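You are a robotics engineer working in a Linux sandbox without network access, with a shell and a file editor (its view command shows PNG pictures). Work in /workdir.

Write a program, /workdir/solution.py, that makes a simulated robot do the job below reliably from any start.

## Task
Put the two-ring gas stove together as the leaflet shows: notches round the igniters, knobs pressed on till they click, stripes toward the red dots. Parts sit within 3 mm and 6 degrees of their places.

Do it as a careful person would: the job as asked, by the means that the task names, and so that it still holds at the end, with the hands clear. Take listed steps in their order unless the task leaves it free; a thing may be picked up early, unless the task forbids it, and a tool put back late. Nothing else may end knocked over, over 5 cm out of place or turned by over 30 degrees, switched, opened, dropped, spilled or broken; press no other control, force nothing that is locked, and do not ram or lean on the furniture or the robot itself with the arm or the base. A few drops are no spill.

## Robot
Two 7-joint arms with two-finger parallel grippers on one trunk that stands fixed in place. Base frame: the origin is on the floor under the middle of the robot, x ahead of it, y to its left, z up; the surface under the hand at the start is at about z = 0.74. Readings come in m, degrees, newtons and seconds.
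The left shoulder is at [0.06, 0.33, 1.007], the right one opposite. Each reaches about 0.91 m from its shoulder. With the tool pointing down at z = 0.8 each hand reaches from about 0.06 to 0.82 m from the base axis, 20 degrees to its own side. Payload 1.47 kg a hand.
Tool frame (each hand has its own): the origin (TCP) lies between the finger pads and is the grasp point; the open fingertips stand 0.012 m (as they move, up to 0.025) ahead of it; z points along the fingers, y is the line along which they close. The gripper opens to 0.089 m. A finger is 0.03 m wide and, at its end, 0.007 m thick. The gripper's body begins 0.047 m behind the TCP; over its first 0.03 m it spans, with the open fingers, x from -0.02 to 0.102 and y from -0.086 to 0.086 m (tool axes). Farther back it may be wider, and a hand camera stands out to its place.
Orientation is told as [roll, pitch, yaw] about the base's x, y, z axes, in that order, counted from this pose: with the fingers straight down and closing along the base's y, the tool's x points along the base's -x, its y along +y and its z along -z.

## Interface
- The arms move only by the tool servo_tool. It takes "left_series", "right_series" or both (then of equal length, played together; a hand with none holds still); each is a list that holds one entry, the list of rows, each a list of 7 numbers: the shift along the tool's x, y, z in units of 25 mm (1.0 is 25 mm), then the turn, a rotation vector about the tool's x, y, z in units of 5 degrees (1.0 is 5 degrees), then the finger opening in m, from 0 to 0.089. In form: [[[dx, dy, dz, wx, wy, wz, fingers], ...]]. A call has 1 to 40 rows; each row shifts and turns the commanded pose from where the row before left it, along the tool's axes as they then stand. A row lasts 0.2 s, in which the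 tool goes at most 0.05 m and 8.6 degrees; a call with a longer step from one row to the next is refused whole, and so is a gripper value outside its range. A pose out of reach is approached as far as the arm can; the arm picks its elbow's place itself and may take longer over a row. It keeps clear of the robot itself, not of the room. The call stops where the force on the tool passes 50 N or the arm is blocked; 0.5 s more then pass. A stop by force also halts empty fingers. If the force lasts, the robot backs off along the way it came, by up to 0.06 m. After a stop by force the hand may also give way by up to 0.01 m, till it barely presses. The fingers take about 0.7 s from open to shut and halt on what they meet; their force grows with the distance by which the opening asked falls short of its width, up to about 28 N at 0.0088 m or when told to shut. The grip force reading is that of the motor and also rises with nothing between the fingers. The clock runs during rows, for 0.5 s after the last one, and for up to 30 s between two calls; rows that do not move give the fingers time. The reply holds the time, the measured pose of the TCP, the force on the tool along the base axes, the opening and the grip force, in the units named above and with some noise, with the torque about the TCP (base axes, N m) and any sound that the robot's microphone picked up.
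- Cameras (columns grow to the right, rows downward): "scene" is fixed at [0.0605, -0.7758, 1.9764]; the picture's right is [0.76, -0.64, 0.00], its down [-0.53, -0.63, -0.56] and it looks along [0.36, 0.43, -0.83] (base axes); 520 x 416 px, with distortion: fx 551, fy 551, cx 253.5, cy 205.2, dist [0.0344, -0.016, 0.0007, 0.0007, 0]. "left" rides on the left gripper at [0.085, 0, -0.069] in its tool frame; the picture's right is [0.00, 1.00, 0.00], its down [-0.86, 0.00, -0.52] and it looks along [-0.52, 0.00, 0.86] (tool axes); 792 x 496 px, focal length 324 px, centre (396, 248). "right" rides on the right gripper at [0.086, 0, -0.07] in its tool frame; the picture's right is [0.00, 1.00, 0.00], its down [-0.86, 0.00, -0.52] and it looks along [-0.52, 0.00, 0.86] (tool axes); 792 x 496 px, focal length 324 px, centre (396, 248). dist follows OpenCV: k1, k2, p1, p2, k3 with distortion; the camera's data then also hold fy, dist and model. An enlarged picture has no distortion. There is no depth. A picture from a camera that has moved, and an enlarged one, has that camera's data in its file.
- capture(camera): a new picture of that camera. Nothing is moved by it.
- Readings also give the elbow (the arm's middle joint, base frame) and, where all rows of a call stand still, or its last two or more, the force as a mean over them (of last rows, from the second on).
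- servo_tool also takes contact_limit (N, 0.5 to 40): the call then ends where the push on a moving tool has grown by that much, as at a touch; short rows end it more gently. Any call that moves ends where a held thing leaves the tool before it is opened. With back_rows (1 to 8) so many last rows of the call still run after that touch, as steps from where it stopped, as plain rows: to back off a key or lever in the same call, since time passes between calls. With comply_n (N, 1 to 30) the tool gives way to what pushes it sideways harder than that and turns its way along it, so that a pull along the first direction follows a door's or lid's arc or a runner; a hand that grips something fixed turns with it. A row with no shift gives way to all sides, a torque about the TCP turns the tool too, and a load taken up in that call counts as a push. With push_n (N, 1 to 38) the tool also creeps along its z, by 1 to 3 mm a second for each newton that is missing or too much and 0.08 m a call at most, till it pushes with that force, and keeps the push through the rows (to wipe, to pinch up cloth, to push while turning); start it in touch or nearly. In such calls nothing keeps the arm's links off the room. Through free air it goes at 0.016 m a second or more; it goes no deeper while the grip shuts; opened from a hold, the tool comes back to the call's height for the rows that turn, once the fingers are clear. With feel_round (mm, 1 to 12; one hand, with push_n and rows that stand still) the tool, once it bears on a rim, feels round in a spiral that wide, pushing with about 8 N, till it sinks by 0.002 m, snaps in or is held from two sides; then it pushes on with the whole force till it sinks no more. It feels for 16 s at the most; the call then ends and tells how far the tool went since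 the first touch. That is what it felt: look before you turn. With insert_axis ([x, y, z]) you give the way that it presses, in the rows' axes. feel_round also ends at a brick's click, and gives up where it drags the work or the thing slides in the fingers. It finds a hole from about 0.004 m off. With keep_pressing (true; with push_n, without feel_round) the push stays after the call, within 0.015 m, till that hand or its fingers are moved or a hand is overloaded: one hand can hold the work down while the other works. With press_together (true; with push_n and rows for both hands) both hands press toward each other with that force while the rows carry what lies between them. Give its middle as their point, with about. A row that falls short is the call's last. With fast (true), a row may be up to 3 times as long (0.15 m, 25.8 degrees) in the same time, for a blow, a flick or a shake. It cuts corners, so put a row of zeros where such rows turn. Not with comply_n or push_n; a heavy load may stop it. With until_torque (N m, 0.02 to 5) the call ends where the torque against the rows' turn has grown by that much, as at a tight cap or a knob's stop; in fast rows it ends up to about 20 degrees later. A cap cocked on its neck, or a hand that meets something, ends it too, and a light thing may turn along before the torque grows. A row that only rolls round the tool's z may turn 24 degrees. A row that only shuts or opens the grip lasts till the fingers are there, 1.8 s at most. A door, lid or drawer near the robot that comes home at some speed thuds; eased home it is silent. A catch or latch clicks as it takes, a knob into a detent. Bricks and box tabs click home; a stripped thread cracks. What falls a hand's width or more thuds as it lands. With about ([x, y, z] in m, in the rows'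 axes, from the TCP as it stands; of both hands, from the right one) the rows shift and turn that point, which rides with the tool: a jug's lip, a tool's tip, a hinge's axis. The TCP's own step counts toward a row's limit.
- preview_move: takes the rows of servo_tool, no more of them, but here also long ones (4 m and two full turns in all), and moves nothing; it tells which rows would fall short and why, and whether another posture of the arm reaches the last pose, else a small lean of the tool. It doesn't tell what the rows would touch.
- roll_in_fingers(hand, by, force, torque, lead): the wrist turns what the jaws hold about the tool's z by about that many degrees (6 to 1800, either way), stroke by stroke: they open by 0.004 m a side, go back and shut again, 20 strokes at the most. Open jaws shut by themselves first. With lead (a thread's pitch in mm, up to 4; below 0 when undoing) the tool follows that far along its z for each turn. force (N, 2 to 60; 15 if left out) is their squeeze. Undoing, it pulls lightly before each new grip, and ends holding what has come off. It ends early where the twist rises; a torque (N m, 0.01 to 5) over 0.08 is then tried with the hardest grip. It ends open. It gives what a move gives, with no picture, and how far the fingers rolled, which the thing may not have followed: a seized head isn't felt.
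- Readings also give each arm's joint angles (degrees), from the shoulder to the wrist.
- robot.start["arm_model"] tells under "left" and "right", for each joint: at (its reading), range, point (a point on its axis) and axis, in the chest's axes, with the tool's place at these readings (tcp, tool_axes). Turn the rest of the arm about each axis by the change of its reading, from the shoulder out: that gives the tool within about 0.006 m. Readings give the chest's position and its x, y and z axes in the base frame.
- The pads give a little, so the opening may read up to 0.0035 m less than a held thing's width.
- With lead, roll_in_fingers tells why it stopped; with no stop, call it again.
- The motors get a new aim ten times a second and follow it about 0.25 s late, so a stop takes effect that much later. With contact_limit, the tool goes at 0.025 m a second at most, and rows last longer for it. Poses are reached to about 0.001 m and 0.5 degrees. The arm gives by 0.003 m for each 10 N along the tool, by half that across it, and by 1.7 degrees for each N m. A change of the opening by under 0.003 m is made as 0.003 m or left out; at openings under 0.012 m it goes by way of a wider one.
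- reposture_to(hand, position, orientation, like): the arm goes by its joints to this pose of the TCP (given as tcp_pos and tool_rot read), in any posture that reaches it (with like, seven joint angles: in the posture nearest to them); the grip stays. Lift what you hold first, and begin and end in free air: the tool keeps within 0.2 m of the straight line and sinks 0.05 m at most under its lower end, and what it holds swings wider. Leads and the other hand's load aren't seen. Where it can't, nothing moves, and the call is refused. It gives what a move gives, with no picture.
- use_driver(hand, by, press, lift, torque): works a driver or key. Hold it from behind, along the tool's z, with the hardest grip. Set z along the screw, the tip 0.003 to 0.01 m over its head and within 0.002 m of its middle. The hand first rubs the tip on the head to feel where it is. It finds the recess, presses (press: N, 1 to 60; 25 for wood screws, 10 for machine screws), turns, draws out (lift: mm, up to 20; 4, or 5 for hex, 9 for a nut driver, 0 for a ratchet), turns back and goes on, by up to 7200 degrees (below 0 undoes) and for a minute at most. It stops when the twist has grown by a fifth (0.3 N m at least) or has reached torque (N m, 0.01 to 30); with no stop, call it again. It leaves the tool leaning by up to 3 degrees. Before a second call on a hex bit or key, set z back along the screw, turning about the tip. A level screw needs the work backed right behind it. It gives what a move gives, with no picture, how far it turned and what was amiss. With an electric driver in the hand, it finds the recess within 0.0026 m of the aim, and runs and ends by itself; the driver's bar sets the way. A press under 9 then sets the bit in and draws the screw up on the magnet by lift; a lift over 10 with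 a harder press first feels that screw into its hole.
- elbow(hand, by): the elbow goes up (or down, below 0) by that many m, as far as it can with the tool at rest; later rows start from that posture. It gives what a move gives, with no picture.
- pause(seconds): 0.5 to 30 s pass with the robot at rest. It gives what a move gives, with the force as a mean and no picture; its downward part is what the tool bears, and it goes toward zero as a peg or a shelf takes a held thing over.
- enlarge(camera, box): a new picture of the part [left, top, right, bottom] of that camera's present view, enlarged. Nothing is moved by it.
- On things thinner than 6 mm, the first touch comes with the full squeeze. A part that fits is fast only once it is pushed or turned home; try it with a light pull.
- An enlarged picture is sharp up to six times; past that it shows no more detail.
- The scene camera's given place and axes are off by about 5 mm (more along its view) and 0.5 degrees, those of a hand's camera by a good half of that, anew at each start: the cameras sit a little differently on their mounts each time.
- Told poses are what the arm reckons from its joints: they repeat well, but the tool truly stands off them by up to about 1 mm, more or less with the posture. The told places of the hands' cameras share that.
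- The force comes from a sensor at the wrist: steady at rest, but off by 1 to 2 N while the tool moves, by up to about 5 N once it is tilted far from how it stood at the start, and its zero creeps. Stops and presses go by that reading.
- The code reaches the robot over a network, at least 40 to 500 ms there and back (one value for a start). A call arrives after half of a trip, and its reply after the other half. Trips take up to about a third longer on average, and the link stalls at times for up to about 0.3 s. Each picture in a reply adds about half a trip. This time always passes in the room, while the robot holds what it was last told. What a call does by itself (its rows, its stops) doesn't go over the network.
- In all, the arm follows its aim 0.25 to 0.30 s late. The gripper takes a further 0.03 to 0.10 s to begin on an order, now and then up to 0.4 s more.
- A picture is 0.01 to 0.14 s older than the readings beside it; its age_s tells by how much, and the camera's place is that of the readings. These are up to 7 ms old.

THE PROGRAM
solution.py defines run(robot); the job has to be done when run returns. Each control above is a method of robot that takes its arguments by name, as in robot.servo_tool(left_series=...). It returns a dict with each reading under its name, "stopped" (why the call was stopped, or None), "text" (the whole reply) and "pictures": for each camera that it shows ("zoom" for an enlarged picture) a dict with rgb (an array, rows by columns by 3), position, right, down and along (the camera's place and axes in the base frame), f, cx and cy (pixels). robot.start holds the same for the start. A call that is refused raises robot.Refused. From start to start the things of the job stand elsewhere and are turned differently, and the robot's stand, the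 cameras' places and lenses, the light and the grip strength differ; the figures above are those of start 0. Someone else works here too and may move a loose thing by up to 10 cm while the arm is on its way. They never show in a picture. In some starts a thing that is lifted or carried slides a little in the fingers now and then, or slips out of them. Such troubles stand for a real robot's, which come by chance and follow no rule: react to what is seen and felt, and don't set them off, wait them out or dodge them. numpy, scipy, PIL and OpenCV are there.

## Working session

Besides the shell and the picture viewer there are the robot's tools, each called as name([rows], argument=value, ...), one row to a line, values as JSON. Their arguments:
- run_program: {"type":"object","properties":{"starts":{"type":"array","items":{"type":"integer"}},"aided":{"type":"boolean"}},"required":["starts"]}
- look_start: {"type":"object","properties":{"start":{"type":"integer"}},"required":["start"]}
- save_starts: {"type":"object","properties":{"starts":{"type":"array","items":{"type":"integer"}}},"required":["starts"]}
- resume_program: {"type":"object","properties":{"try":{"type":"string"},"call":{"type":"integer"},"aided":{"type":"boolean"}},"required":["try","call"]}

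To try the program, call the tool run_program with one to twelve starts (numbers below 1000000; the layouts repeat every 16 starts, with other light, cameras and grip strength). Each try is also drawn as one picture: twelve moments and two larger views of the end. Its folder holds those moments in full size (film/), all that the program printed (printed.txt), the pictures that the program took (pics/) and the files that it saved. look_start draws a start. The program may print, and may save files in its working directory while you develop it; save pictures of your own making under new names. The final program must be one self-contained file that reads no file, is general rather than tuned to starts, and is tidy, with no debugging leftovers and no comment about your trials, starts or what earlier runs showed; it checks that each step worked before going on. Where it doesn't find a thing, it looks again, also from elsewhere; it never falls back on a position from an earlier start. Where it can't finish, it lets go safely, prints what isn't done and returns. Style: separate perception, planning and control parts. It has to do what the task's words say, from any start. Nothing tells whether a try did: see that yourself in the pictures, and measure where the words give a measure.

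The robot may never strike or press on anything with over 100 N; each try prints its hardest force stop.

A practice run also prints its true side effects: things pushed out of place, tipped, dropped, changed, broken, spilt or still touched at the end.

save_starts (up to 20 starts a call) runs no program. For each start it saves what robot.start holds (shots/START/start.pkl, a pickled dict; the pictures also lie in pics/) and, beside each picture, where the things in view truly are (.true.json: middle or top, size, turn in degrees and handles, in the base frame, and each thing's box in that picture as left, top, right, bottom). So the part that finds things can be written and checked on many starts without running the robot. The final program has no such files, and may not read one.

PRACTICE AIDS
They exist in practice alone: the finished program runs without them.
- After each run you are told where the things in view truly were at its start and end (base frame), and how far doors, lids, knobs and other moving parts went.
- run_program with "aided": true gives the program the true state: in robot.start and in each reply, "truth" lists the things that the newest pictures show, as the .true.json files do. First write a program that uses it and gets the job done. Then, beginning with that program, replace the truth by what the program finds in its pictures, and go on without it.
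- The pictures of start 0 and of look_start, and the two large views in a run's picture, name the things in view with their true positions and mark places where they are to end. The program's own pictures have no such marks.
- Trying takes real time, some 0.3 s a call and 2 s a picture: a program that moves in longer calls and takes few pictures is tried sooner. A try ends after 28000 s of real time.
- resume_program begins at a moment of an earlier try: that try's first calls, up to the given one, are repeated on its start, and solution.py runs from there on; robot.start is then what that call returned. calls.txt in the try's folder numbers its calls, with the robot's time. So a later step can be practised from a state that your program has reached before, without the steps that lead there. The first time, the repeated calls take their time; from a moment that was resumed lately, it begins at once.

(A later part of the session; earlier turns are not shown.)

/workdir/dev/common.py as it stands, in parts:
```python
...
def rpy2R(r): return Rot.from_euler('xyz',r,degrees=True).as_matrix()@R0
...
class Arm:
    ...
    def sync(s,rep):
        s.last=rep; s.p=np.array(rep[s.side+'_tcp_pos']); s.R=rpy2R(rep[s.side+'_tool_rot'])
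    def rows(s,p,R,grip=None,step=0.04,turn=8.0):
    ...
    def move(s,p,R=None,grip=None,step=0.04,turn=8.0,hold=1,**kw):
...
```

View /workdir/tmp/parts0.png

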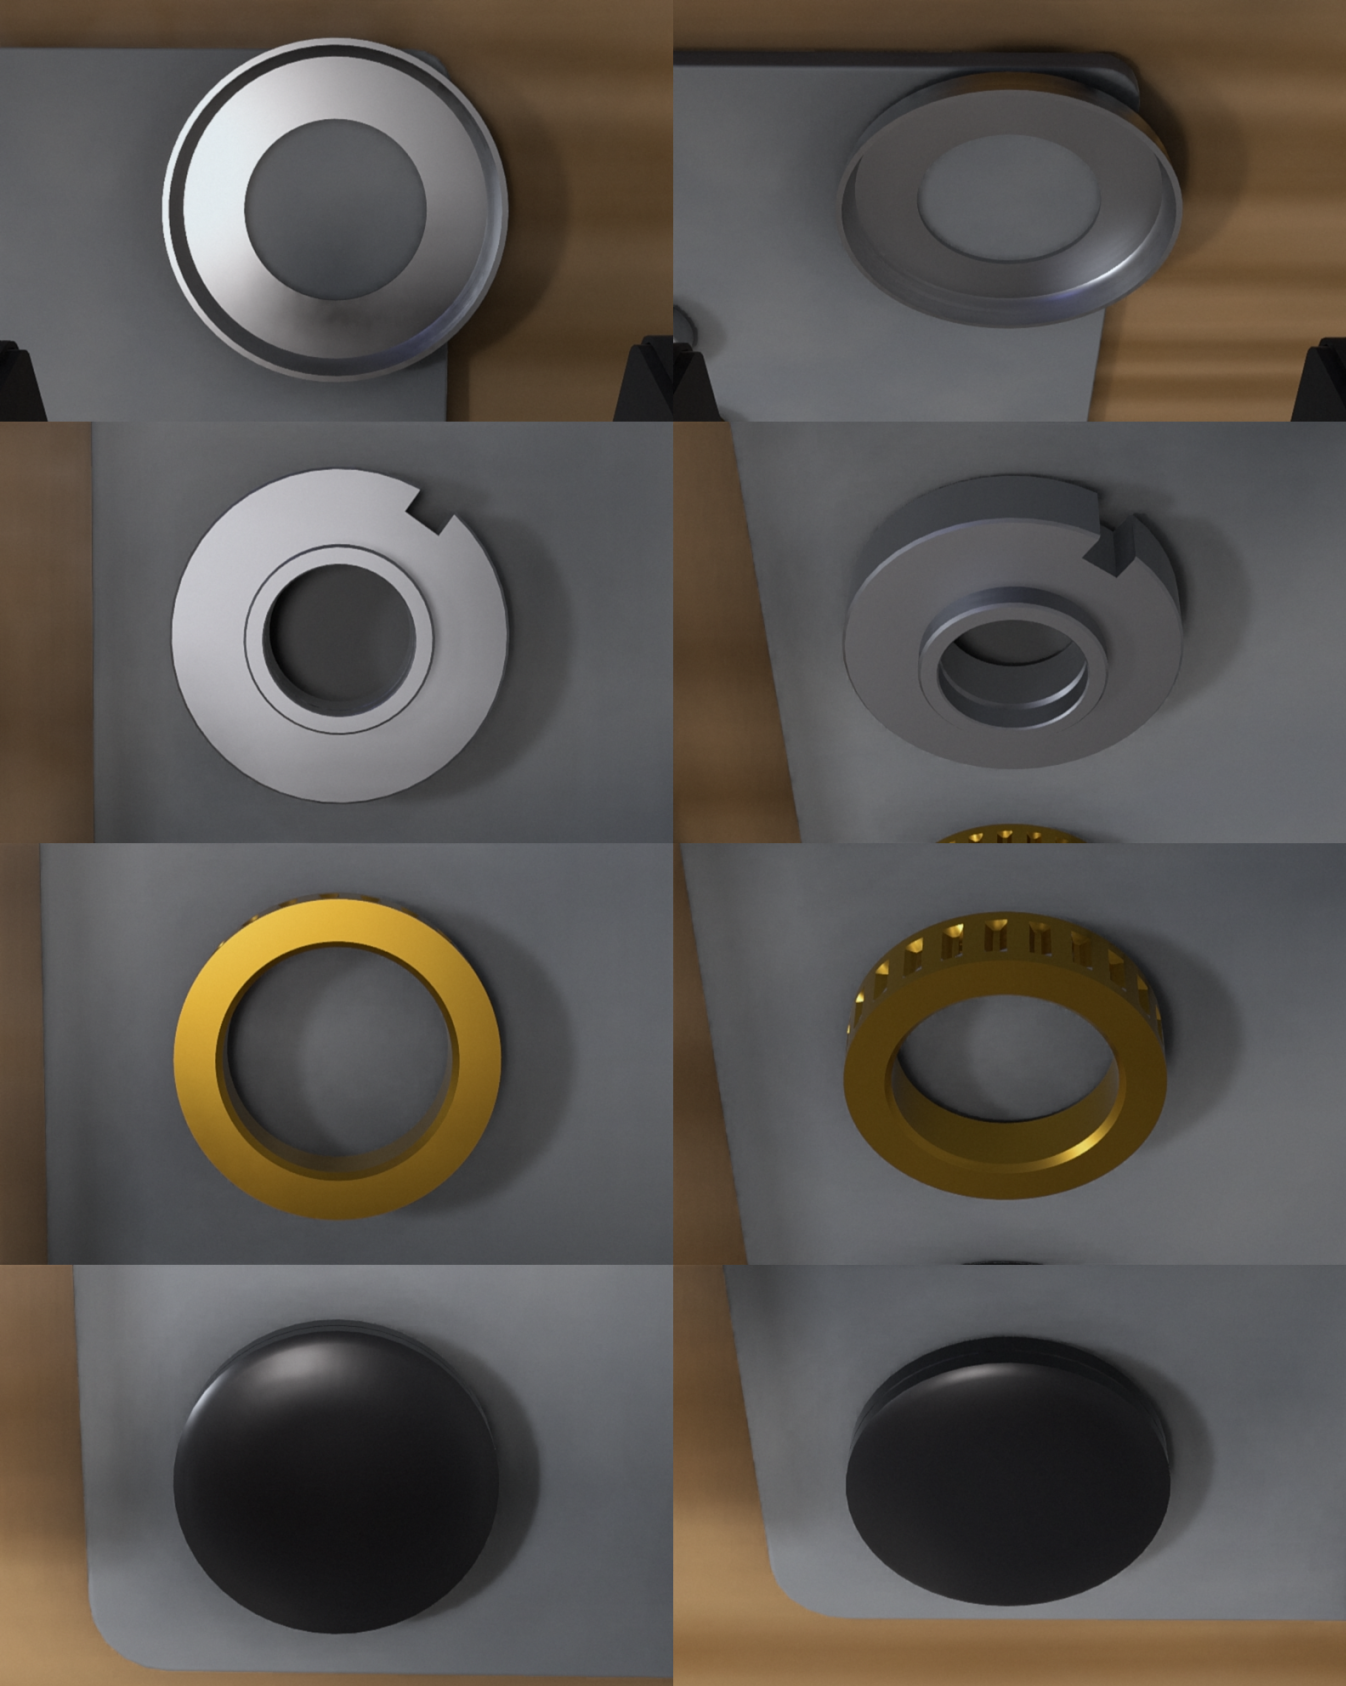

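View /workdir/tmp/parts1.png

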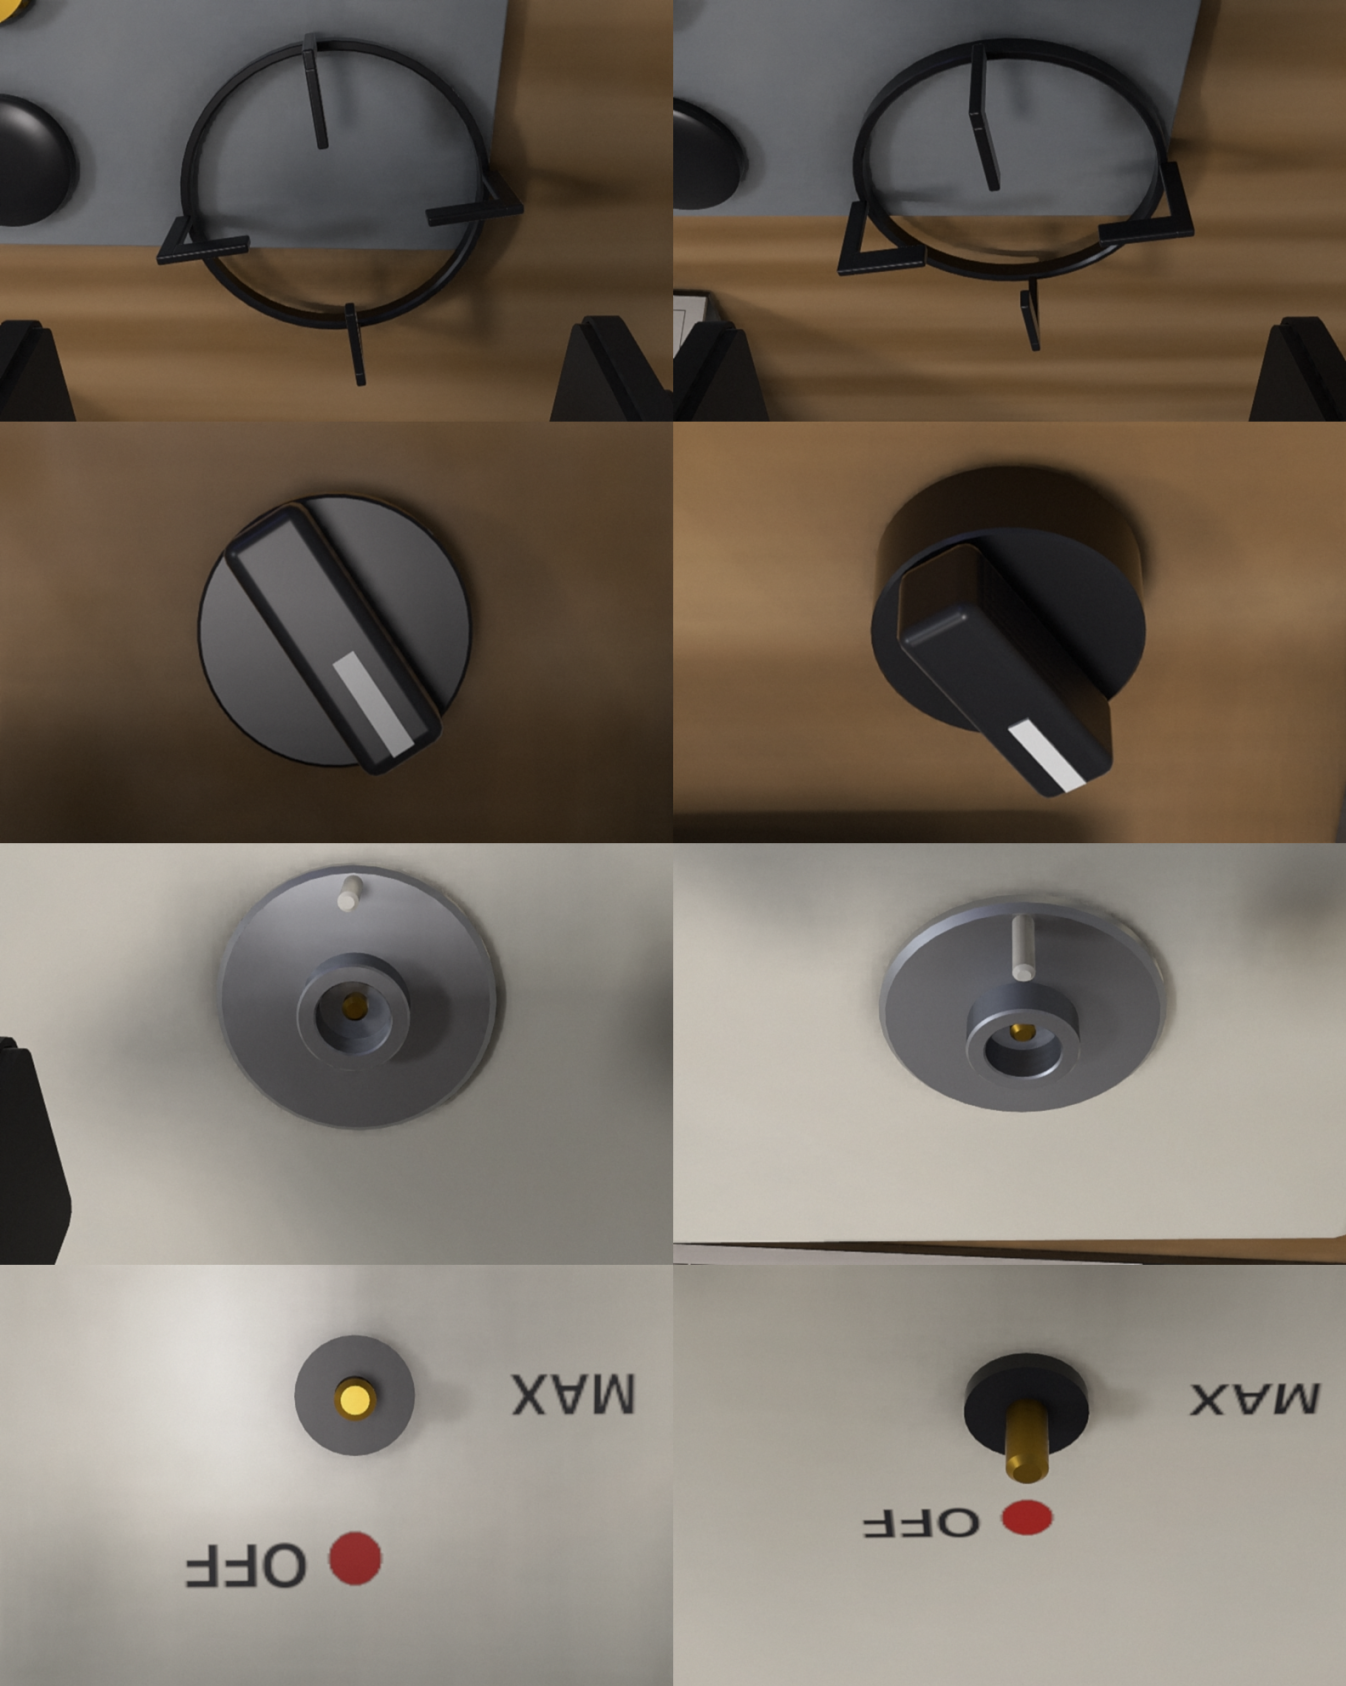

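```bash
cd /workdir; cat dev/common.py > solution.py; cat >> solution.py <<'EOF'
def run(robot):
    L=Arm(robot,'left');Rr=Arm(robot,'right')
    print(robot.start['truth'][0] if isinstance(robot.start['truth'],list) else robot.start['truth'])
    def show(rep,s='left'): print('  ',rep['time'],rep[s+'_tcp_pos'],rep[s+'_tool_rot'],rep[s+'_ft_force'],rep[s+'_grip_width'],rep[s+'_grasp_force'],rep[s+'_joint angles'],rep['stopped'])
    for yaw in (80,160):
        show(L.move([0.5,0.2,0.98],rpy2R([0,0,yaw])))
    g=0.089
    for i in range(3): show(robot.servo_tool(left_series=[[[0,0,0,0,0,0,g]]]))
    print('small steps')
    for i in range(4): show(robot.servo_tool(left_series=[[[0.02,0,0,0,0,0,g]]]))
    for i in range(4): show(robot.servo_tool(left_series=[[[-0.02,0,0,0,0,0,g]]]))
    print('back and forth')
    for d in (1,-1,1,-1): show(robot.servo_tool(left_series=[[[0,0,d,0,0,0,g]]*3]))
    show(robot.pause(seconds=1))
    print('turns')
    for d in (1,-1): show(robot.servo_tool(left_series=[[[0,0,0,0,0,4*d,g]]*2]))
    for d in (1,1,-1,-1): show(robot.servo_tool(left_series=[[[0,0,0,0,0.05*d,0,g]]]))
    L.sync(robot.pause(seconds=0.5))
    for p,t in (([0.76,0.3,0.80],0),([0.80,0.3,0.80],0),([0.88,0.31,0.78],30),([0.88,0.31,0.78],20)):
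        R=Rot.from_euler('y',-t,degrees=True).as_matrix()@rpy2R([0,0,180])
        rep=robot.preview_move(left_series=[L.rows(p,R)])
        print(p,t,{k:v for k,v in rep.items() if k!='truth'})
    rep=robot.preview_move(left_series=[[[0,0,0,0,0,10,g]]*5]); print(rep['text'])
    for w in (0.06,0.03,0.012,0.0,0.02): show(robot.servo_tool(left_series=[[[0,0,0,0,0,0,w]]]))
    for yaw in (80,160):
        show(Rr.move([0.5,-0.3,0.98],rpy2R([0,0,yaw])),'right')
    print(Rr.last['text'])
EOF
```

```text
(no output)
```

run_program(starts=[17], aided=true)

```text
start 17: the program ran to its end; ended at 39 s after 37 calls; force stops 0; side effects: none; picture: runs/006_start17/film.png
truly, at the start (base frame, m): two-ring gas stove middle [0.627, 0.0, 0.778], turned -90.0 degrees; drip dish middle [0.517, 0.425, 0.755], turned -107.0 degrees; large burner head middle [0.556, 0.299, 0.757], turned -96.0 degrees; large flame ring middle [0.636, 0.237, 0.754], turned 76.0 degrees; large burner lid middle [0.88, 0.313, 0.744], turned -42.0 degrees; round pan support middle [0.709, 0.457, 0.772], turned -24.0 degrees; drip dish middle [0.504, -0.475, 0.755], turned 90.0 degrees; small burner head middle [0.567, -0.258, 0.757], turned 109.0 degrees; small flame ring middle [0.663, -0.274, 0.754], turned -92.0 degrees; small burner lid middle [0.74, -0.277, 0.753], turned -92.0 degrees; round pan support middle [0.696, -0.437, 0.772], turned 12.0 degrees; stove knob middle [0.418, 0.315, 0.753], turned 148.0 degrees; stove knob middle [0.452, -0.299, 0.762], turned -54.0 degrees; grey drying board middle [0.613, -0.35, 0.744], turned -92.0 degrees; grey drying board middle [0.606, 0.335, 0.744], turned -90.0 degrees
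truly, at the end (base frame, m): two-ring gas stove middle [0.627, 0.0, 0.778], turned -90.0 degrees; drip dish middle [0.517, 0.425, 0.755], turned -107.0 degrees; large burner head middle [0.556, 0.299, 0.757], turned -96.0 degrees; large flame ring middle [0.636, 0.237, 0.754], turned 76.0 degrees; large burner lid middle [0.88, 0.313, 0.744], turned -42.0 degrees; round pan support middle [0.709, 0.457, 0.772], turned -24.0 degrees; drip dish middle [0.504, -0.475, 0.755], turned 90.0 degrees; small burner head middle [0.567, -0.258, 0.757], turned 109.0 degrees; small flame ring middle [0.663, -0.274, 0.754], turned -92.0 degrees; small burner lid middle [0.74, -0.277, 0.753], turned -92.0 degrees; round pan support middle [0.696, -0.437, 0.772], turned 12.0 degrees; stove knob middle [0.418, 0.315, 0.753], turned 148.0 degrees; stove knob middle [0.452, -0.299, 0.762], turned -54.0 degrees; grey drying board middle [0.613, -0.35, 0.744], turned -92.0 degrees; grey drying board middle [0.606, 0.335, 0.744], turned -90.0 degrees
(row 12: the arm is stretched; short by 0.023 m and 1.0 degrees; no clear posture reaches the last pose from here; it does with the tool turned by [0.0, -30.0, 0.0] degrees about the base axes)', 'left hand would fall short': 'row 12 (row 12: the arm is stretched; short by 0.023 m and 1.0 degrees; no clear posture reaches the last pose from here; it does with the tool turned by [0.0, -30.0, 0.0] degrees about the base axes)', 'pictures': {}}
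left hand would fall short: row 5 (row 5: joint 7 at its end (1 is at the shoulder); short by 0.0 m and 25.0 degrees; another posture of the arm reaches the last pose)
   29.2 [0.4997, 0.2005, 0.9802] [-0.3, -0.1, 160.1] [0.2, -0.1, 0.0] 0.0601 0.0 [14.2, -2.4, 2.3, 117.5, -0.2, 65.1, -3.3] None
   30.2 [0.4997, 0.2005, 0.9802] [-0.3, -0.1, 160.1] [0.0, -0.1, 0.0] 0.0299 0.2 [14.2, -2.4, 2.3, 117.5, -0.2, 65.1, -3.3] None
   31.2 [0.4997, 0.2005, 0.9802] [-0.3, -0.1, 160.1] [0.2, -0.2, 0.0] 0.012 0.1 [14.2, -2.4, 2.3, 117.5, -0.2, 65.1, -3.3] None
   32.2 [0.4997, 0.2005, 0.9802] [-0.3, -0.1, 160.1] [0.0, -0.3, 0.0] 0.0 22.4 [14.2, -2.4, 2.3, 117.5, -0.2, 65.1, -3.3] None
   33.2 [0.4997, 0.2005, 0.9802] [-0.3, -0.1, 160.1] [0.1, -0.2, 0.1] 0.02 0.1 [14.2, -2.4, 2.3, 117.5, -0.2, 65.1, -3.3] None
right -> [ 0.5  -0.3   0.98] at [ 0.5002 -0.3005  0.9807] [0.0, 0.0, 80.0] F [0.0, 0.2, 0.0] w 0.0889 None t 36.2 pics []
   36.2 [0.5002, -0.3005, 0.9807] [0.0, 0.0, 80.0] [0.0, 0.2, 0.0] 0.0889 0.0 [-42.0, -8.2, 43.7, 121.1, 6.2, 64.9, 98.9] None
right -> [ 0.5  -0.3   0.98] at [ 0.5001 -0.3004  0.9793] [0.0, 0.0, 159.9] F [0.0, -0.1, 0.1] w 0.0889 None t 39.2 pics []
   39.2 [0.5001, -0.3004, 0.9793] [0.0, 0.0, 159.9] [0.0, -0.1, 0.1] 0.0889 0.0 [-33.6, -7.2, 35.9, 121.3, 4.7, 64.7, 20.2] None
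time: 39.2
left_tcp_pos: [0.4997, 0.2005, 0.9802]
left_tool_rot: [-0.3, -0.1, 160.1]
left_ft_force: [0.1, 0.0, 0.2]
left_moment: [0.0, 0.01, 0.0]
left_grip_width: 0.02
left_grasp_force: 0.0
left_joint angles: [14.2, -2.4, 2.3, 117.5, -0.2, 65.1, -3.3]
left_elbow: [0.098, 0.318, 1.302]
right_tcp_pos: [0.5001, -0.3004, 0.9793]
right_tool_rot: [0.0, 0.0, 159.9]
right_ft_force: [0.0, -0.1, 0.1]
right_moment: [0.02, 0.0, 0.0]
right_grip_width: 0.0889
right_grasp_force: 0.0
right_joint angles: [-33.6, -7.2, 35.9, 121.3, 4.7, 64.7, 20.2]
right_elbow: [0.0819, -0.3071, 1.3029]
right joints allow a turn about the tool's z of: [200.0, -190.0]
chest position: [0.0002, -0.0, 1.0071]
chest axes: [[1.0, 0.0, 0.0], [0.0, 1.0, 0.0], [0.0, 0.0, 1.0]]
```

```bash
cd /workdir; cat runs/006*/printed.txt | head -60
```

```text
{'name': 'two-ring gas stove', 'centre': [0.627, 0.0, 0.778], 'size': [0.38, 0.273, 0.076], 'yaw': -90.0, 'tilt': 0, 'foot_top_z': [0.74, 0.815]}
left -> [0.5  0.2  0.98] at [0.5002 0.1999 0.9803] [0.0, 0.2, 79.9] F [0.1, -0.1, 0.0] w 0.0889 None t 3.0 pics []
   3.0 [0.5002, 0.1999, 0.9803] [0.0, 0.2, 79.9] [0.1, -0.1, 0.0] 0.0889 0.0 [17.0, -2.5, -0.7, 117.6, 0.2, 64.9, -83.8] None
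left -> [0.5  0.2  0.98] at [0.4998 0.2001 0.9806] [-0.3, -0.2, 160.1] F [0.2, 0.0, 0.2] w 0.0889 None t 6.0 pics []
   6.0 [0.4998, 0.2001, 0.9806] [-0.3, -0.2, 160.1] [0.2, 0.0, 0.2] 0.0889 0.0 [15.2, -2.4, 1.3, 117.3, -0.2, 65.2, -3.2] None
   6.8 [0.4998, 0.2001, 0.9806] [-0.3, -0.2, 160.1] [0.2, -0.1, 0.1] 0.0889 0.0 [15.2, -2.4, 1.3, 117.3, -0.2, 65.2, -3.3] None
   7.7 [0.4998, 0.2001, 0.9806] [-0.3, -0.2, 160.1] [0.2, -0.1, 0.1] 0.0889 0.0 [15.2, -2.4, 1.3, 117.3, -0.2, 65.2, -3.3] None
   8.4 [0.4999, 0.2001, 0.9806] [-0.3, -0.2, 160.1] [0.3, 0.0, 0.1] 0.0889 0.0 [15.2, -2.4, 1.3, 117.3, -0.2, 65.2, -3.3] None
small steps
   9.3 [0.4998, 0.2001, 0.9806] [-0.3, -0.2, 160.1] [0.3, 0.0, 0.1] 0.0889 0.0 [15.2, -2.4, 1.3, 117.3, -0.2, 65.2, -3.3] None
   10.1 [0.5006, 0.1994, 0.9805] [-0.3, -0.2, 160.1] [0.2, 0.0, 0.1] 0.0889 0.0 [15.2, -2.2, 1.4, 117.1, -0.2, 65.2, -3.3] None
   10.9 [0.5006, 0.1995, 0.9806] [-0.3, -0.2, 160.1] [0.2, -0.1, 0.1] 0.0889 0.0 [15.2, -2.2, 1.3, 117.1, -0.2, 65.2, -3.3] None
   11.7 [0.5016, 0.1992, 0.9797] [-0.3, -0.2, 160.1] [0.2, 0.0, 0.0] 0.0889 0.0 [15.2, -2.0, 1.4, 117.0, -0.3, 65.2, -3.2] None
   12.5 [0.5016, 0.1993, 0.9801] [-0.3, -0.2, 160.1] [0.3, 0.0, 0.0] 0.0889 0.0 [15.2, -2.0, 1.4, 117.0, -0.3, 65.2, -3.2] None
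   13.3 [0.5009, 0.1999, 0.9805] [-0.3, -0.2, 160.1] [0.3, 0.0, 0.0] 0.0889 0.0 [15.2, -2.2, 1.3, 117.2, -0.2, 65.2, -3.3] None
   14.1 [0.5009, 0.1999, 0.9803] [-0.3, -0.2, 160.1] [0.2, 0.0, 0.0] 0.0889 0.2 [15.2, -2.2, 1.3, 117.2, -0.2, 65.2, -3.3] None
   14.9 [0.5002, 0.2003, 0.9801] [-0.3, -0.2, 160.1] [0.1, 0.0, 0.0] 0.0889 0.0 [15.2, -2.4, 1.3, 117.4, -0.2, 65.1, -3.3] None
back and forth
   16.1 [0.5004, 0.2002, 0.9051] [-0.3, -0.2, 160.1] [0.5, 0.0, 0.3] 0.0889 0.0 [15.0, 2.3, 1.5, 124.9, -0.4, 53.0, -3.1] None
   17.3 [0.4999, 0.2001, 0.9798] [-0.3, -0.1, 160.1] [0.2, 0.0, -0.3] 0.0889 0.1 [14.9, -2.4, 1.7, 117.5, -0.2, 65.0, -3.3] None
   18.5 [0.4998, 0.2002, 0.9048] [-0.3, -0.3, 160.1] [0.3, 0.0, 0.2] 0.0889 0.0 [14.8, 2.3, 1.8, 125.0, -0.4, 53.0, -3.1] None
   19.7 [0.4994, 0.2006, 0.9799] [-0.3, -0.1, 160.1] [0.3, -0.1, -0.3] 0.0889 0.0 [14.6, -2.5, 1.9, 117.6, -0.2, 65.0, -3.3] None
   21.3 [0.4995, 0.2005, 0.9798] [-0.3, -0.2, 160.1] [0.2, -0.1, 0.0] 0.0889 0.1 [14.6, -2.4, 1.9, 117.6, -0.2, 65.1, -3.3] None
turns
   22.3 [0.5, 0.1998, 0.9798] [-0.3, -0.2, 120.0] [0.2, -0.1, -0.2] 0.0889 0.0 [15.2, -2.5, 1.5, 117.7, -0.3, 64.7, -43.3] None
   23.3 [0.4997, 0.2003, 0.98] [-0.3, -0.2, 160.2] [0.2, -0.2, 0.1] 0.0889 0.1 [14.2, -2.4, 2.4, 117.5, -0.2, 65.1, -3.2] None
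   24.1 [0.4997, 0.2005, 0.9802] [-0.3, -0.1, 160.1] [0.2, -0.1, 0.0] 0.0889 0.0 [14.2, -2.4, 2.3, 117.5, -0.2, 65.1, -3.3] None
   24.9 [0.4996, 0.2007, 0.9801] [-0.1, 0.3, 160.1] [-0.1, -0.1, 0.1] 0.0889 0.0 [14.1, -2.8, 2.3, 118.0, 0.0, 64.4, -3.5] None
   25.7 [0.4996, 0.2005, 0.9802] [-0.1, 0.3, 160.1] [0.0, -0.2, 0.1] 0.0889 0.1 [14.1, -2.8, 2.3, 118.0, 0.0, 64.4, -3.5] None
   26.5 [0.4998, 0.2004, 0.9802] [-0.3, -0.1, 160.1] [0.1, -0.1, 0.0] 0.0889 0.0 [14.2, -2.4, 2.4, 117.5, -0.2, 65.1, -3.3] None
[0.76, 0.3, 0.8] 0 {'stopped': None, 'text': 'every row is in reach', 'every row is in reach': '', 'pictures': {}}
[0.8, 0.3, 0.8] 0 {'stopped': None, 'text': 'left hand would fall short: row 10 (row 10: the arm is stretched; short by 0.022 m and 1.0 degrees; no clear posture reaches the last pose from here; it does with the tool turned by [21.0, -21.0, 0.0] degrees about the base axes)', 'left hand would fall short': 'row 10 (row 10: the arm is stretched; short by 0.022 m and 1.0 degrees; no clear posture reaches the last pose from here; it does with the tool turned by [21.0, -21.0, 0.0] degrees about the base axes)', 'pictures': {}}
[0.88, 0.31, 0.78] 30 {'stopped': None, 'text': 'every row is in reach', 'every row is in reach': '', 'pictures': {}}
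[0.88, 0.31, 0.78] 20 {'stopped': None, 'text': 'left hand would fall short: row 12 (row 12: the arm is stretched; short by 0.023 m and 1.0 degrees; no clear posture reaches the last pose from here; it does with the tool turned by [0.0, -30.0, 0.0] degrees about the base axes)', 'left hand would fall short': 'row 12 (row 12: the arm is stretched; short by 0.023 m and 1.0 degrees; no clear posture reaches the last pose from here; it does with the tool turned by [0.0, -30.0, 0.0] degrees about the base axes)', 'pictures': {}}
left hand would fall short: row 5 (row 5: joint 7 at its end (1 is at the shoulder); short by 0.0 m and 25.0 degrees; another posture of the arm reaches the last pose)
   29.2 [0.4997, 0.2005, 0.9802] [-0.3, -0.1, 160.1] [0.2, -0.1, 0.0] 0.0601 0.0 [14.2, -2.4, 2.3, 117.5, -0.2, 65.1, -3.3] None
   30.2 [0.4997, 0.2005, 0.9802] [-0.3, -0.1, 160.1] [0.0, -0.1, 0.0] 0.0299 0.2 [14.2, -2.4, 2.3, 117.5, -0.2, 65.1, -3.3] None
   31.2 [0.4997, 0.2005, 0.9802] [-0.3, -0.1, 160.1] [0.2, -0.2, 0.0] 0.012 0.1 [14.2, -2.4, 2.3, 117.5, -0.2, 65.1, -3.3] None
   32.2 [0.4997, 0.2005, 0.9802] [-0.3, -0.1, 160.1] [0.0, -0.3, 0.0] 0.0 22.4 [14.2, -2.4, 2.3, 117.5, -0.2, 65.1, -3.3] None
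   33.2 [0.4997, 0.2005, 0.9802] [-0.3, -0.1, 160.1] [0.1, -0.2, 0.1] 0.02 0.1 [14.2, -2.4, 2.3, 117.5, -0.2, 65.1, -3.3] None
right -> [ 0.5  -0.3   0.98] at [ 0.5002 -0.3005  0.9807] [0.0, 0.0, 80.0] F [0.0, 0.2, 0.0] w 0.0889 None t 36.2 pics []
   36.2 [0.5002, -0.3005, 0.9807] [0.0, 0.0, 80.0] [0.0, 0.2, 0.0] 0.0889 0.0 [-42.0, -8.2, 43.7, 121.1, 6.2, 64.9, 98.9] None
right -> [ 0.5  -0.3   0.98] at [ 0.5001 -0.3004  0.9793] [0.0, 0.0, 159.9] F [0.0, -0.1, 0.1] w 0.0889 None t 39.2 pics []
   39.2 [0.5001, -0.3004, 0.9793] [0.0, 0.0, 159.9] [0.0, -0.1, 0.1] 0.0889 0.0 [-33.6, -7.2, 35.9, 121.3, 4.7, 64.7, 20.2] None
time: 39.2
left_tcp_pos: [0.4997, 0.2005, 0.9802]
left_tool_rot: [-0.3, -0.1, 160.1]
left_ft_force: [0.1, 0.0, 0.2]
left_moment: [0.0, 0.01, 0.0]
left_grip_width: 0.02
left_grasp_force: 0.0
left_joint angles: [14.2, -2.4, 2.3, 117.5, -0.2, 65.1, -3.3]
left_elbow: [0.098, 0.318, 1.302]
right_tcp_pos: [0.5001, -0.3004, 0.9793]
right_tool_rot: [0.0, 0.0, 159.9]
right_ft_force: [0.0, -0.1, 0.1]
right_moment: [0.02, 0.0, 0.0]
right_grip_width: 0.0889
right_grasp_force: 0.0
right_joint angles: [-33.6, -7.2, 35.9, 121.3, 4.7, 64.7, 20.2]
```

```bash
cd /workdir; cat > dev/common.py <<'EOF'
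import numpy as np, cv2, pickle, math
from scipy.spatial.transform import Rotation as Rot
R0=np.diag([-1.,1.,-1.])
def rpy2R(r): return Rot.from_euler('xyz',r,degrees=True).as_matrix()@R0
def R2rpy(R): return Rot.from_matrix(R@R0).as_euler('xyz',degrees=True)
def Rz(a): return Rot.from_euler('z',a,degrees=True).as_matrix()
def Ry(a): return Rot.from_euler('y',a,degrees=True).as_matrix()
def tool(yaw,pitch=0): return Rz(yaw)@Ry(pitch)@R0
def yaw_of(R):
    M=R@R0; return math.degrees(math.atan2(M[1,0]-M[0,1],M[0,0]+M[1,1]))
class Arm:
    def __init__(s,robot,side):
        s.r=robot; s.side=side; s.last=robot.start; s.grip=min(0.089,robot.start[side+'_grip_width']); s.sync(robot.start,True)
    def sync(s,rep,cmd=False):
        s.last=rep; s.mp=np.array(rep[s.side+'_tcp_pos']); s.mR=rpy2R(rep[s.side+'_tool_rot'])
        if cmd: s.p,s.R=s.mp.copy(),s.mR.copy()
    def rows(s,p,R,step=0.04,turn=8.0):
        p=np.array(p,float)
        def wy(R,p):
            az=math.degrees(math.atan2(p[1]-(0.33 if s.side=='left' else -0.33),p[0]-0.06))
            return az+(yaw_of(R)-az)%360
        y0,y1=wy(s.R,s.p),wy(R,p)
        if getattr(s,'fresh',True): y0=yaw_of(s.R); s.fresh=False
        t0=Rot.from_matrix(s.R@R0@Rz(-y0)).as_rotvec();t1=Rot.from_matrix(R@R0@Rz(-y1)).as_rotvec()
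        n=max(1,int(math.ceil(max(np.linalg.norm(p-s.p)/step,(abs(y1-y0)+np.degrees(np.linalg.norm(t1-t0)))/turn))))
        out=[];Rc=s.R.copy()
        for i in range(1,n+1):
            Rn=Rot.from_rotvec(t0+(t1-t0)*i/n).as_matrix()@Rz(y0+(y1-y0)*i/n)@R0
            out.append([*(Rc.T@(p-s.p)/n/0.025),*(np.degrees(Rot.from_matrix(Rc.T@Rn).as_rotvec())/5),s.grip]); Rc=Rn
        return [[float(v) for v in r] for r in out]
    def move(s,p,R=None,grip=None,step=0.04,turn=8.0,hold=1,quiet=False,**kw):
        if R is None: R=s.R
        if grip is not None: s.grip=grip
        rows=s.rows(p,R,step,turn)+[[0,0,0,0,0,0,s.grip]]*hold
        while rows:
            rep=s.r.servo_tool(**{s.side+'_series':[rows[:40]]},**kw); rows=rows[40:]
            if rep['stopped']: break
        s.p,s.R=np.array(p,float),R
        s.sync(rep)
        err=s.mp-s.p
        if rep['stopped'] or np.linalg.norm(err)>0.003: s.sync(rep,True)
        extra=[l for l in rep['text'].split('\n') if not l.startswith(('time','left_','right_','chest')) and 'joints allow' not in l]
        if not quiet or rep['stopped'] or np.linalg.norm(err)>0.003: print(s.side[0],np.round(p,4),'err',np.round(err*1000,1),'F',rep[s.side+'_ft_force'],'M',rep[s.side+'_moment'],'w',rep[s.side+'_grip_width'],rep[s.side+'_grasp_force'],rep['stopped'],extra or '')
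        return rep
    def cam(s):
        R=s.mR; return dict(position=s.mp+R@CAM,right=R[:,1],down=R@DOWN,along=R@ALONG,f=323.5,cx=396,cy=248)
    def zoom(s,P,half):
        c=s.cam();u=proj(c,P); z=(np.asarray(P)-c['position'])@c['along']; h=max(41.4,half*c['f']/z); w=h*792/496
        u=np.clip(u,[w,h],[792-w,496-h])
        pic=s.r.enlarge(camera=s.side,box=[int(round(v)) for v in (u[0]-w,u[1]-h,u[0]+w,u[1]+h)])['pictures']['zoom']
        pic.update(side=s.side,tp=s.mp.copy(),tR=s.mR.copy(),w=s.last[s.side+'_grip_width'],q=s.last[s.side+'_joint angles']); return pic
    def full(s):
        pic=s.r.capture(camera=s.side)['pictures'][s.side]
        pic.update(side=s.side,tp=s.mp.copy(),tR=s.mR.copy(),w=s.last[s.side+'_grip_width'],q=s.last[s.side+'_joint angles']); return pic
def proj(c,P):
    d=np.asarray(P,float)-c['position']
    z=d@c['along']
    return np.stack([c['cx']+c['f']*(d@c['right'])/z,c['cy']+c['f']*(d@c['down'])/z],-1)
CAM=np.array([0.0855,0,-0.0695]); ALONG=np.array([-0.5175,0,0.8557]); DOWN=np.array([-0.8557,0,-0.5175])
def look_pose(target,dist,R,off=0):
    d=ALONG*math.cos(math.radians(off))+DOWN*math.sin(math.radians(off))
    return np.array(target)-R@d*dist-R@CAM,R
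def tip(w): return 0.012+math.sqrt(0.055**2-(w/2-0.009)**2)-0.042039
EOF
cat dev/common.py > solution.py; cat >> solution.py <<'EOF'
def run(robot):
    L=Arm(robot,'left');Rr=Arm(robot,'right')
    T={}
    for t in robot.start['truth']: T.setdefault(t['name'],[]).append(t)
    out={}
    def add(k,v): out.setdefault(k,[]).append(v)
    c=np.array(T['two-ring gas stove'][0]['centre']); c[2]=0.79
    for A,sg in ((L,1),(Rr,-1)):
        other=Rr if A is L else L
        other.move([0.4,-0.4*sg,1.05],tool(180),quiet=True)
        dot=c+[-0.065,0.09*sg,0]; seat=c+[0.03,0.09*sg,0]
        az=math.degrees(math.atan2(dot[1]-.33*sg,dot[0]-.06))
        A.move([0.45,0.15*sg,1.0],tool(az+180),quiet=True)
        for yaw,pitch,dist,off in ((30,0,.2,-10),(105,0,.2,-10),(180,0,.2,-10),(255,0,.2,-10),(330,0,.2,-10),(270,25,.22,-5),(180,25,.22,-5),(90,25,.22,-5),(90,-20,.22,-5),(180,-20,.22,-5),(270,-20,.22,-5),(180,0,.32,-10)):
            p,R=look_pose((dot+seat)/2,dist,tool(az+yaw,pitch),off)
            A.move(p,R,quiet=True)
            add(A.side+'dot',A.zoom(dot+[-.012,0,0.003],.03)); add(A.side+'seat',A.zoom(seat+[0,0,.005],.04))
        A.move(c+[-0.02,0,0.06],tool(180),quiet=True)
        for w in (0.089,0.05,0.02,0.0):
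            A.move(A.p,grip=w,hold=3,quiet=True)
            add(A.side+'fingers',A.full()); add(A.side+'fingersz',A.zoom(A.mp+A.mR@[0.01,0,.015],w/3.2+.012))
        A.move(c+[-0.1,0.1*sg,0.25],tool(180),grip=.089,quiet=True)
    pickle.dump(out,open('calib.pkl','wb'))
EOF
```

```text
(no output)
```

run_program(starts=[10], aided=true)

```text
start 10: the program ran to its end; ended at 123 s after 104 calls; force stops 0; side effects: none; picture: runs/007_start10/film.png
truly, at the start (base frame, m): two-ring gas stove middle [0.527, 0.05, 0.778], turned -90.0 degrees; drip dish middle [0.372, 0.474, 0.755], turned -178.0 degrees; large burner head middle [0.471, 0.307, 0.757], turned -125.0 degrees; large flame ring middle [0.557, 0.32, 0.754], turned 13.0 degrees; large burner lid middle [0.707, 0.433, 0.744], turned 74.0 degrees; round pan support middle [0.568, 0.525, 0.77], turned -29.0 degrees; drip dish middle [0.442, -0.386, 0.755], turned -80.0 degrees; small burner head middle [0.492, -0.219, 0.757], turned -55.0 degrees; small flame ring middle [0.566, -0.255, 0.754], turned -104.0 degrees; small burner lid middle [0.652, -0.22, 0.753], turned -90.0 degrees; round pan support middle [0.621, -0.387, 0.772], turned 12.0 degrees; stove knob middle [0.337, 0.088, 0.753], turned 138.0 degrees; stove knob middle [0.393, -0.261, 0.762], turned -90.0 degrees; grey drying board middle [0.527, -0.297, 0.744], turned -90.0 degrees; grey drying board middle [0.506, 0.385, 0.744], turned -90.0 degrees; stove leaflet middle [0.842, 0.092, 0.873], turned -81.0 degrees
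truly, at the end (base frame, m): two-ring gas stove middle [0.527, 0.05, 0.778], turned -90.0 degrees; drip dish middle [0.372, 0.474, 0.755], turned -178.0 degrees; large burner head middle [0.471, 0.307, 0.757], turned -125.0 degrees; large flame ring middle [0.557, 0.32, 0.754], turned 13.0 degrees; large burner lid middle [0.707, 0.433, 0.744], turned 74.0 degrees; round pan support middle [0.568, 0.525, 0.77], turned -29.0 degrees; drip dish middle [0.442, -0.386, 0.755], turned -80.0 degrees; small burner head middle [0.492, -0.219, 0.757], turned -55.0 degrees; small flame ring middle [0.566, -0.255, 0.754], turned -104.0 degrees; round pan support middle [0.621, -0.387, 0.772], turned 12.0 degrees; stove knob middle [0.337, 0.088, 0.753], turned 138.0 degrees; stove knob middle [0.393, -0.261, 0.762], turned -90.0 degrees; grey drying board middle [0.506, 0.385, 0.744], turned -90.0 degrees; grey drying board middle [0.527, -0.297, 0.744], turned -90.0 degrees
```

```bash
cd /workdir; cat > dev/tile.py <<'EOF'
import numpy as np, cv2
def tile(ims,cols,path,scale=0.5,rgb=True):
    ims=[cv2.resize(np.ascontiguousarray(i),None,fx=scale,fy=scale,interpolation=cv2.INTER_AREA) for i in ims]
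    h=max(i.shape[0] for i in ims);w=max(i.shape[1] for i in ims)
    rows=(len(ims)+cols-1)//cols
    g=np.zeros((rows*h,cols*w,3),np.uint8)
    for k,i in enumerate(ims):
        if i.ndim==2: i=np.dstack([i]*3)
        g[k//cols*h:k//cols*h+i.shape[0],k%cols*w:k%cols*w+i.shape[1]]=i
    cv2.imwrite(path,g[...,::-1] if rgb else g)
EOF
python3 -c "
import pickle,sys
sys.path.insert(0,'dev')
from tile import *
o=pickle.load(open('runs/007_start10/calib.pkl','rb'))
tile([p['rgb'] for p in o['leftdot'][:8]+o['leftseat'][:8]+o['leftfingers']+o['leftfingersz']],4,'tmp/a.png',0.42)
print([p['f'] for p in o['leftdot']])
"
```

```text
[1355.5, 1557.7, 1843.1, 1779.1, 1458.5, 1816.9, 1829.9, 1763.1, 1637.1, 1933.0, 1926.2, 1933.0]
```

View /workdir/tmp/a.png

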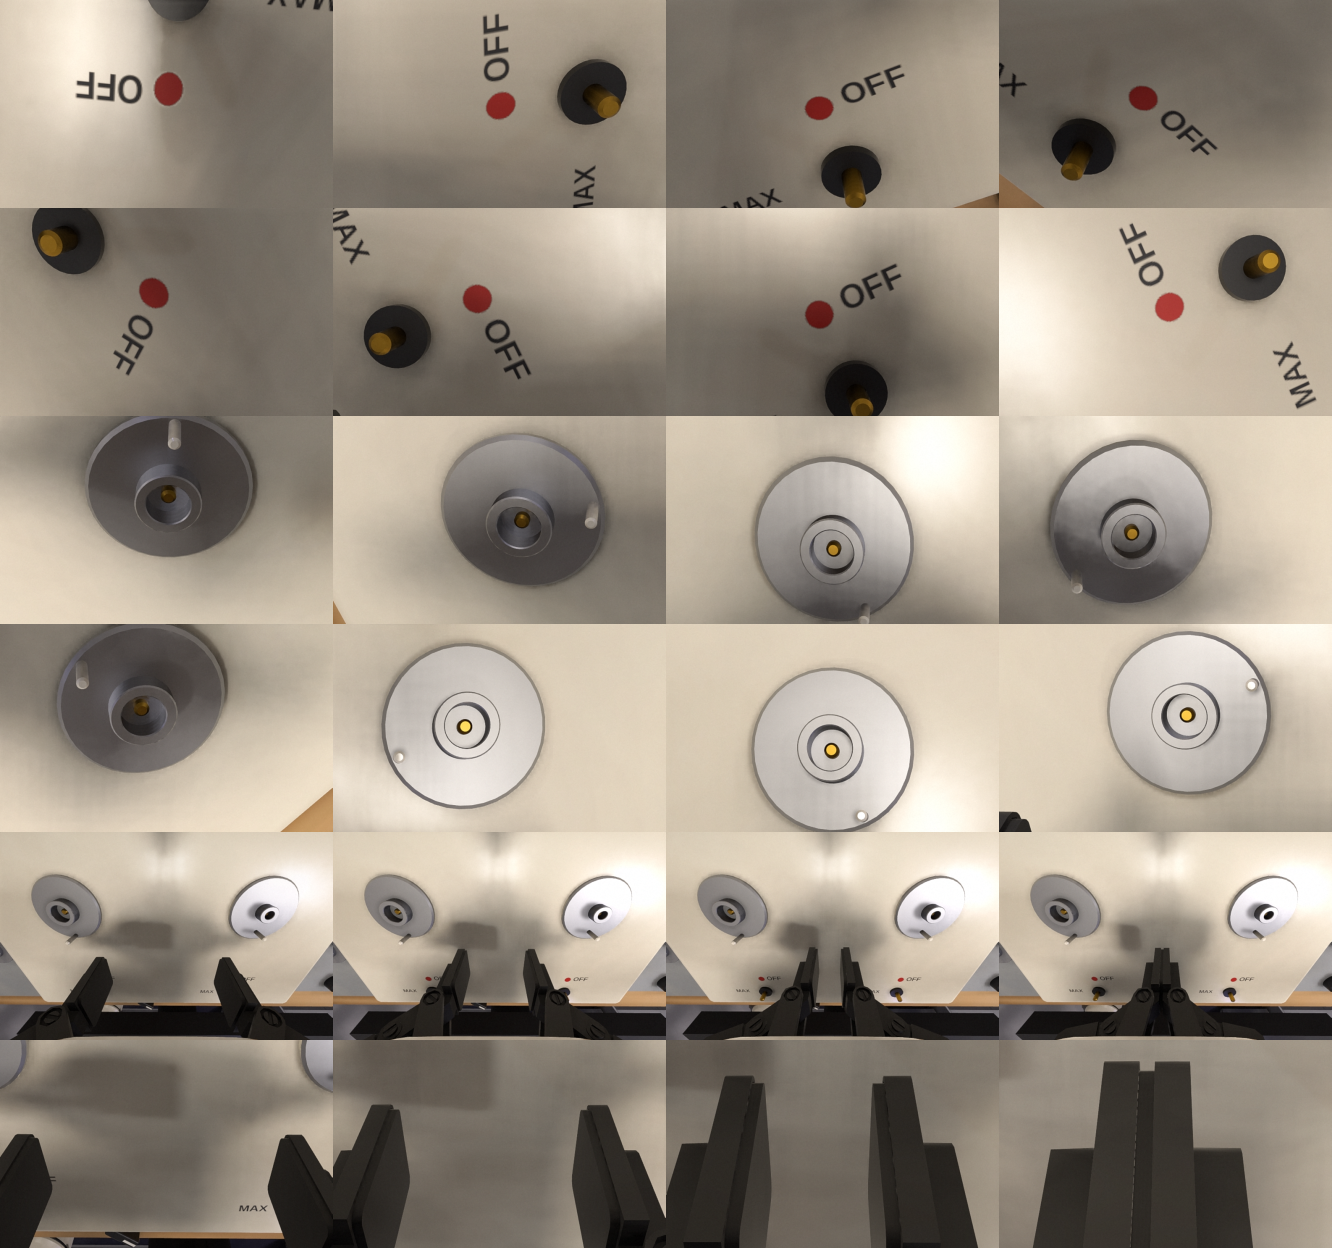

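```bash
cd /workdir; cat > dev/ba.py <<'EOF'
import pickle,sys,numpy as np,cv2
from scipy.optimize import least_squares
from scipy.spatial.transform import Rotation as Rot
def dot_px(p):
    a=p['rgb'].astype(np.float32)
    red=(a[...,0]-(a[...,1]+a[...,2])/2)/(a.sum(2)/3+10)
    m=((red>0.55)&(a[...,1]<a[...,0]*0.55)&(np.abs(a[...,1]-a[...,2])<0.2*a[...,0])).astype(np.uint8)
    n,l,st,ce=cv2.connectedComponentsWithStats(m)
    k=1+np.argmax(st[1:,4]); return ce[k],st[k,4]
def corrected(p,d,off=0.5):
    A=np.stack([p['right'],p['down'],p['along']],1); u,s,vt=np.linalg.svd(A); A=u@vt
    return p['position']+A@d[:3],A@Rot.from_rotvec(d[3:6]).as_matrix()
def pr(p,d,P,off=-0.5,fs=1):
    c,A=corrected(p,d); q=(P-c)@A
    return np.array([p['cx']+off+p['f']*fs*q[...,0]/q[...,2],p['cy']+off+p['f']*fs*q[...,1]/q[...,2]]).T,q[...,2]
def solve(V,U,P0,freef=False):
    def res(x):
        r=[]
        for p,u in zip(V,U):
            v,z=pr(p,x[3:9],x[:3],fs=1+x[9]*freef); r+=list((v-u)*z/p['f']*1000)
        return np.r_[r,x[3:6]/0.004*.3,x[6:9]/0.007*.3,x[9]]
    s=least_squares(res,np.r_[P0,np.zeros(7)],x_scale=1e-3)
    return s
if __name__=='__main__':
    np.set_printoptions(precision=2,suppress=True,linewidth=170)
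    o=pickle.load(open('runs/007_start10/calib.pkl','rb'))
    for side,sg in (('left',1),('right',-1)):
        V=o[side+'dot']; U=[dot_px(p)[0] for p in V]
        print([ (p['tR'].T@(p['position']-p['tp'])*1000).round(1) for p in V[:3]])
        for sel,ff in ((range(12),0),(range(12),1),([0,1,2,3,4,11],0),([1,3,5,7,9],0),([5,6,7,8,9,10],0)):
            s=solve([V[i] for i in sel],[U[i] for i in sel],np.array([.462,.05+.09*sg,.79]),ff)
            print(side,'P',s.x[:3]*1000,'t',s.x[3:6]*1000,'r',np.degrees(s.x[6:9]),'f',s.x[9]*100); print('   res',s.fun[:2*len(sel)])
EOF
python3 dev/ba.py
```

```text
[array([ 86.9,  -1.1, -70.2]), array([ 87.5,   0.4, -70.2]), array([ 86.2,   1. , -70.3])]
left P [447.54 141.4  796.75] t [2.97 2.87 1.11] r [-0.12 -0.15 -0.11] f 0.0
   res [-0.1  -0.01  0.01  0.11 -0.01 -0.19  0.11  0.09  0.08 -0.03 -0.07  0.07 -0.12  0.03  0.1  -0.08  0.12 -0.1  -0.13  0.06  0.1   0.06 -0.06 -0.  ]
left P [447.63 141.4  796.73] t [2.94 2.9  0.65] r [-0.11 -0.15 -0.1 ] f 0.39323445675721264
   res [-0.1   0.03 -0.    0.09 -0.   -0.2   0.09  0.07  0.11 -0.03 -0.08  0.07 -0.11  0.05  0.11 -0.08  0.12 -0.11 -0.12  0.08  0.06  0.06 -0.05 -0.03]
left P [446.76 141.51 794.18] t [2.85 1.66 0.99] r [-0.2  -0.12 -0.03] f 0.0
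   res [-0.05 -0.05  0.06  0.12 -0.01 -0.19  0.06  0.12  0.02 -0.05 -0.06  0.06]
left P [447.59 141.49 796.58] t [2.63 3.17 1.34] r [-0.04 -0.08 -0.01] f 0.0
   res [-0.    0.01  0.12  0.01 -0.02  0.07  0.09 -0.05 -0.17 -0.02]
left P [447.44 141.36 796.75] t [2.43 2.91 0.52] r [-0.12 -0.02 -0.11] f 0.0
   res [ 0.01  0.09 -0.09 -0.03  0.05 -0.04  0.1  -0.08 -0.19  0.01  0.13  0.06]
[array([ 86. ,  -0.7, -69.7]), array([ 86.6,  -0.4, -69.9]), array([ 86.3,   0.2, -70. ])]
right P [448.07 -43.32 796.6 ] t [-2.55  3.45 -0.52] r [ 0.28  0.15 -0.23] f 0.0
   res [ 0.12 -0.01 -0.04  0.14 -0.08 -0.02  0.01 -0.06 -0.15  0.03 -0.04  0.02 -0.11 -0.11  0.01  0.12  0.08 -0.29  0.11  0.07  0.1   0.17 -0.04 -0.04]
right P [448.   -43.31 796.61] t [-2.58  3.42 -0.13] r [ 0.26  0.15 -0.22] f -0.3253222950469291
   res [ 0.14  0.01 -0.06  0.16 -0.07 -0.01 -0.   -0.05 -0.14 -0.01 -0.03  0.02 -0.1  -0.12 -0.    0.11  0.05 -0.3   0.12  0.05  0.1   0.17 -0.02 -0.02]
right P [446.5  -43.06 790.1 ] t [-2.27  0.38  0.08] r [ 0.12 -0.01  0.07] f 0.0
   res [ 0.15  0.01 -0.    0.05 -0.01 -0.09  0.05  0.   -0.17  0.05 -0.03 -0.01]
right P [448.43 -43.08 796.75] t [-2.57  2.33  0.43] r [-0.    0.12 -0.02] f 0.0
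   res [-0.09  0.04 -0.07 -0.01 -0.01 -0.02  0.    0.03  0.16 -0.03]
right P [448.23 -43.21 796.61] t [-2.35  3.    0.17] r [ 0.18  0.09 -0.19] f 0.0
   res [-0.06 -0.04 -0.17 -0.12  0.01  0.2   0.08 -0.27  0.06  0.04  0.06  0.2 ]
```

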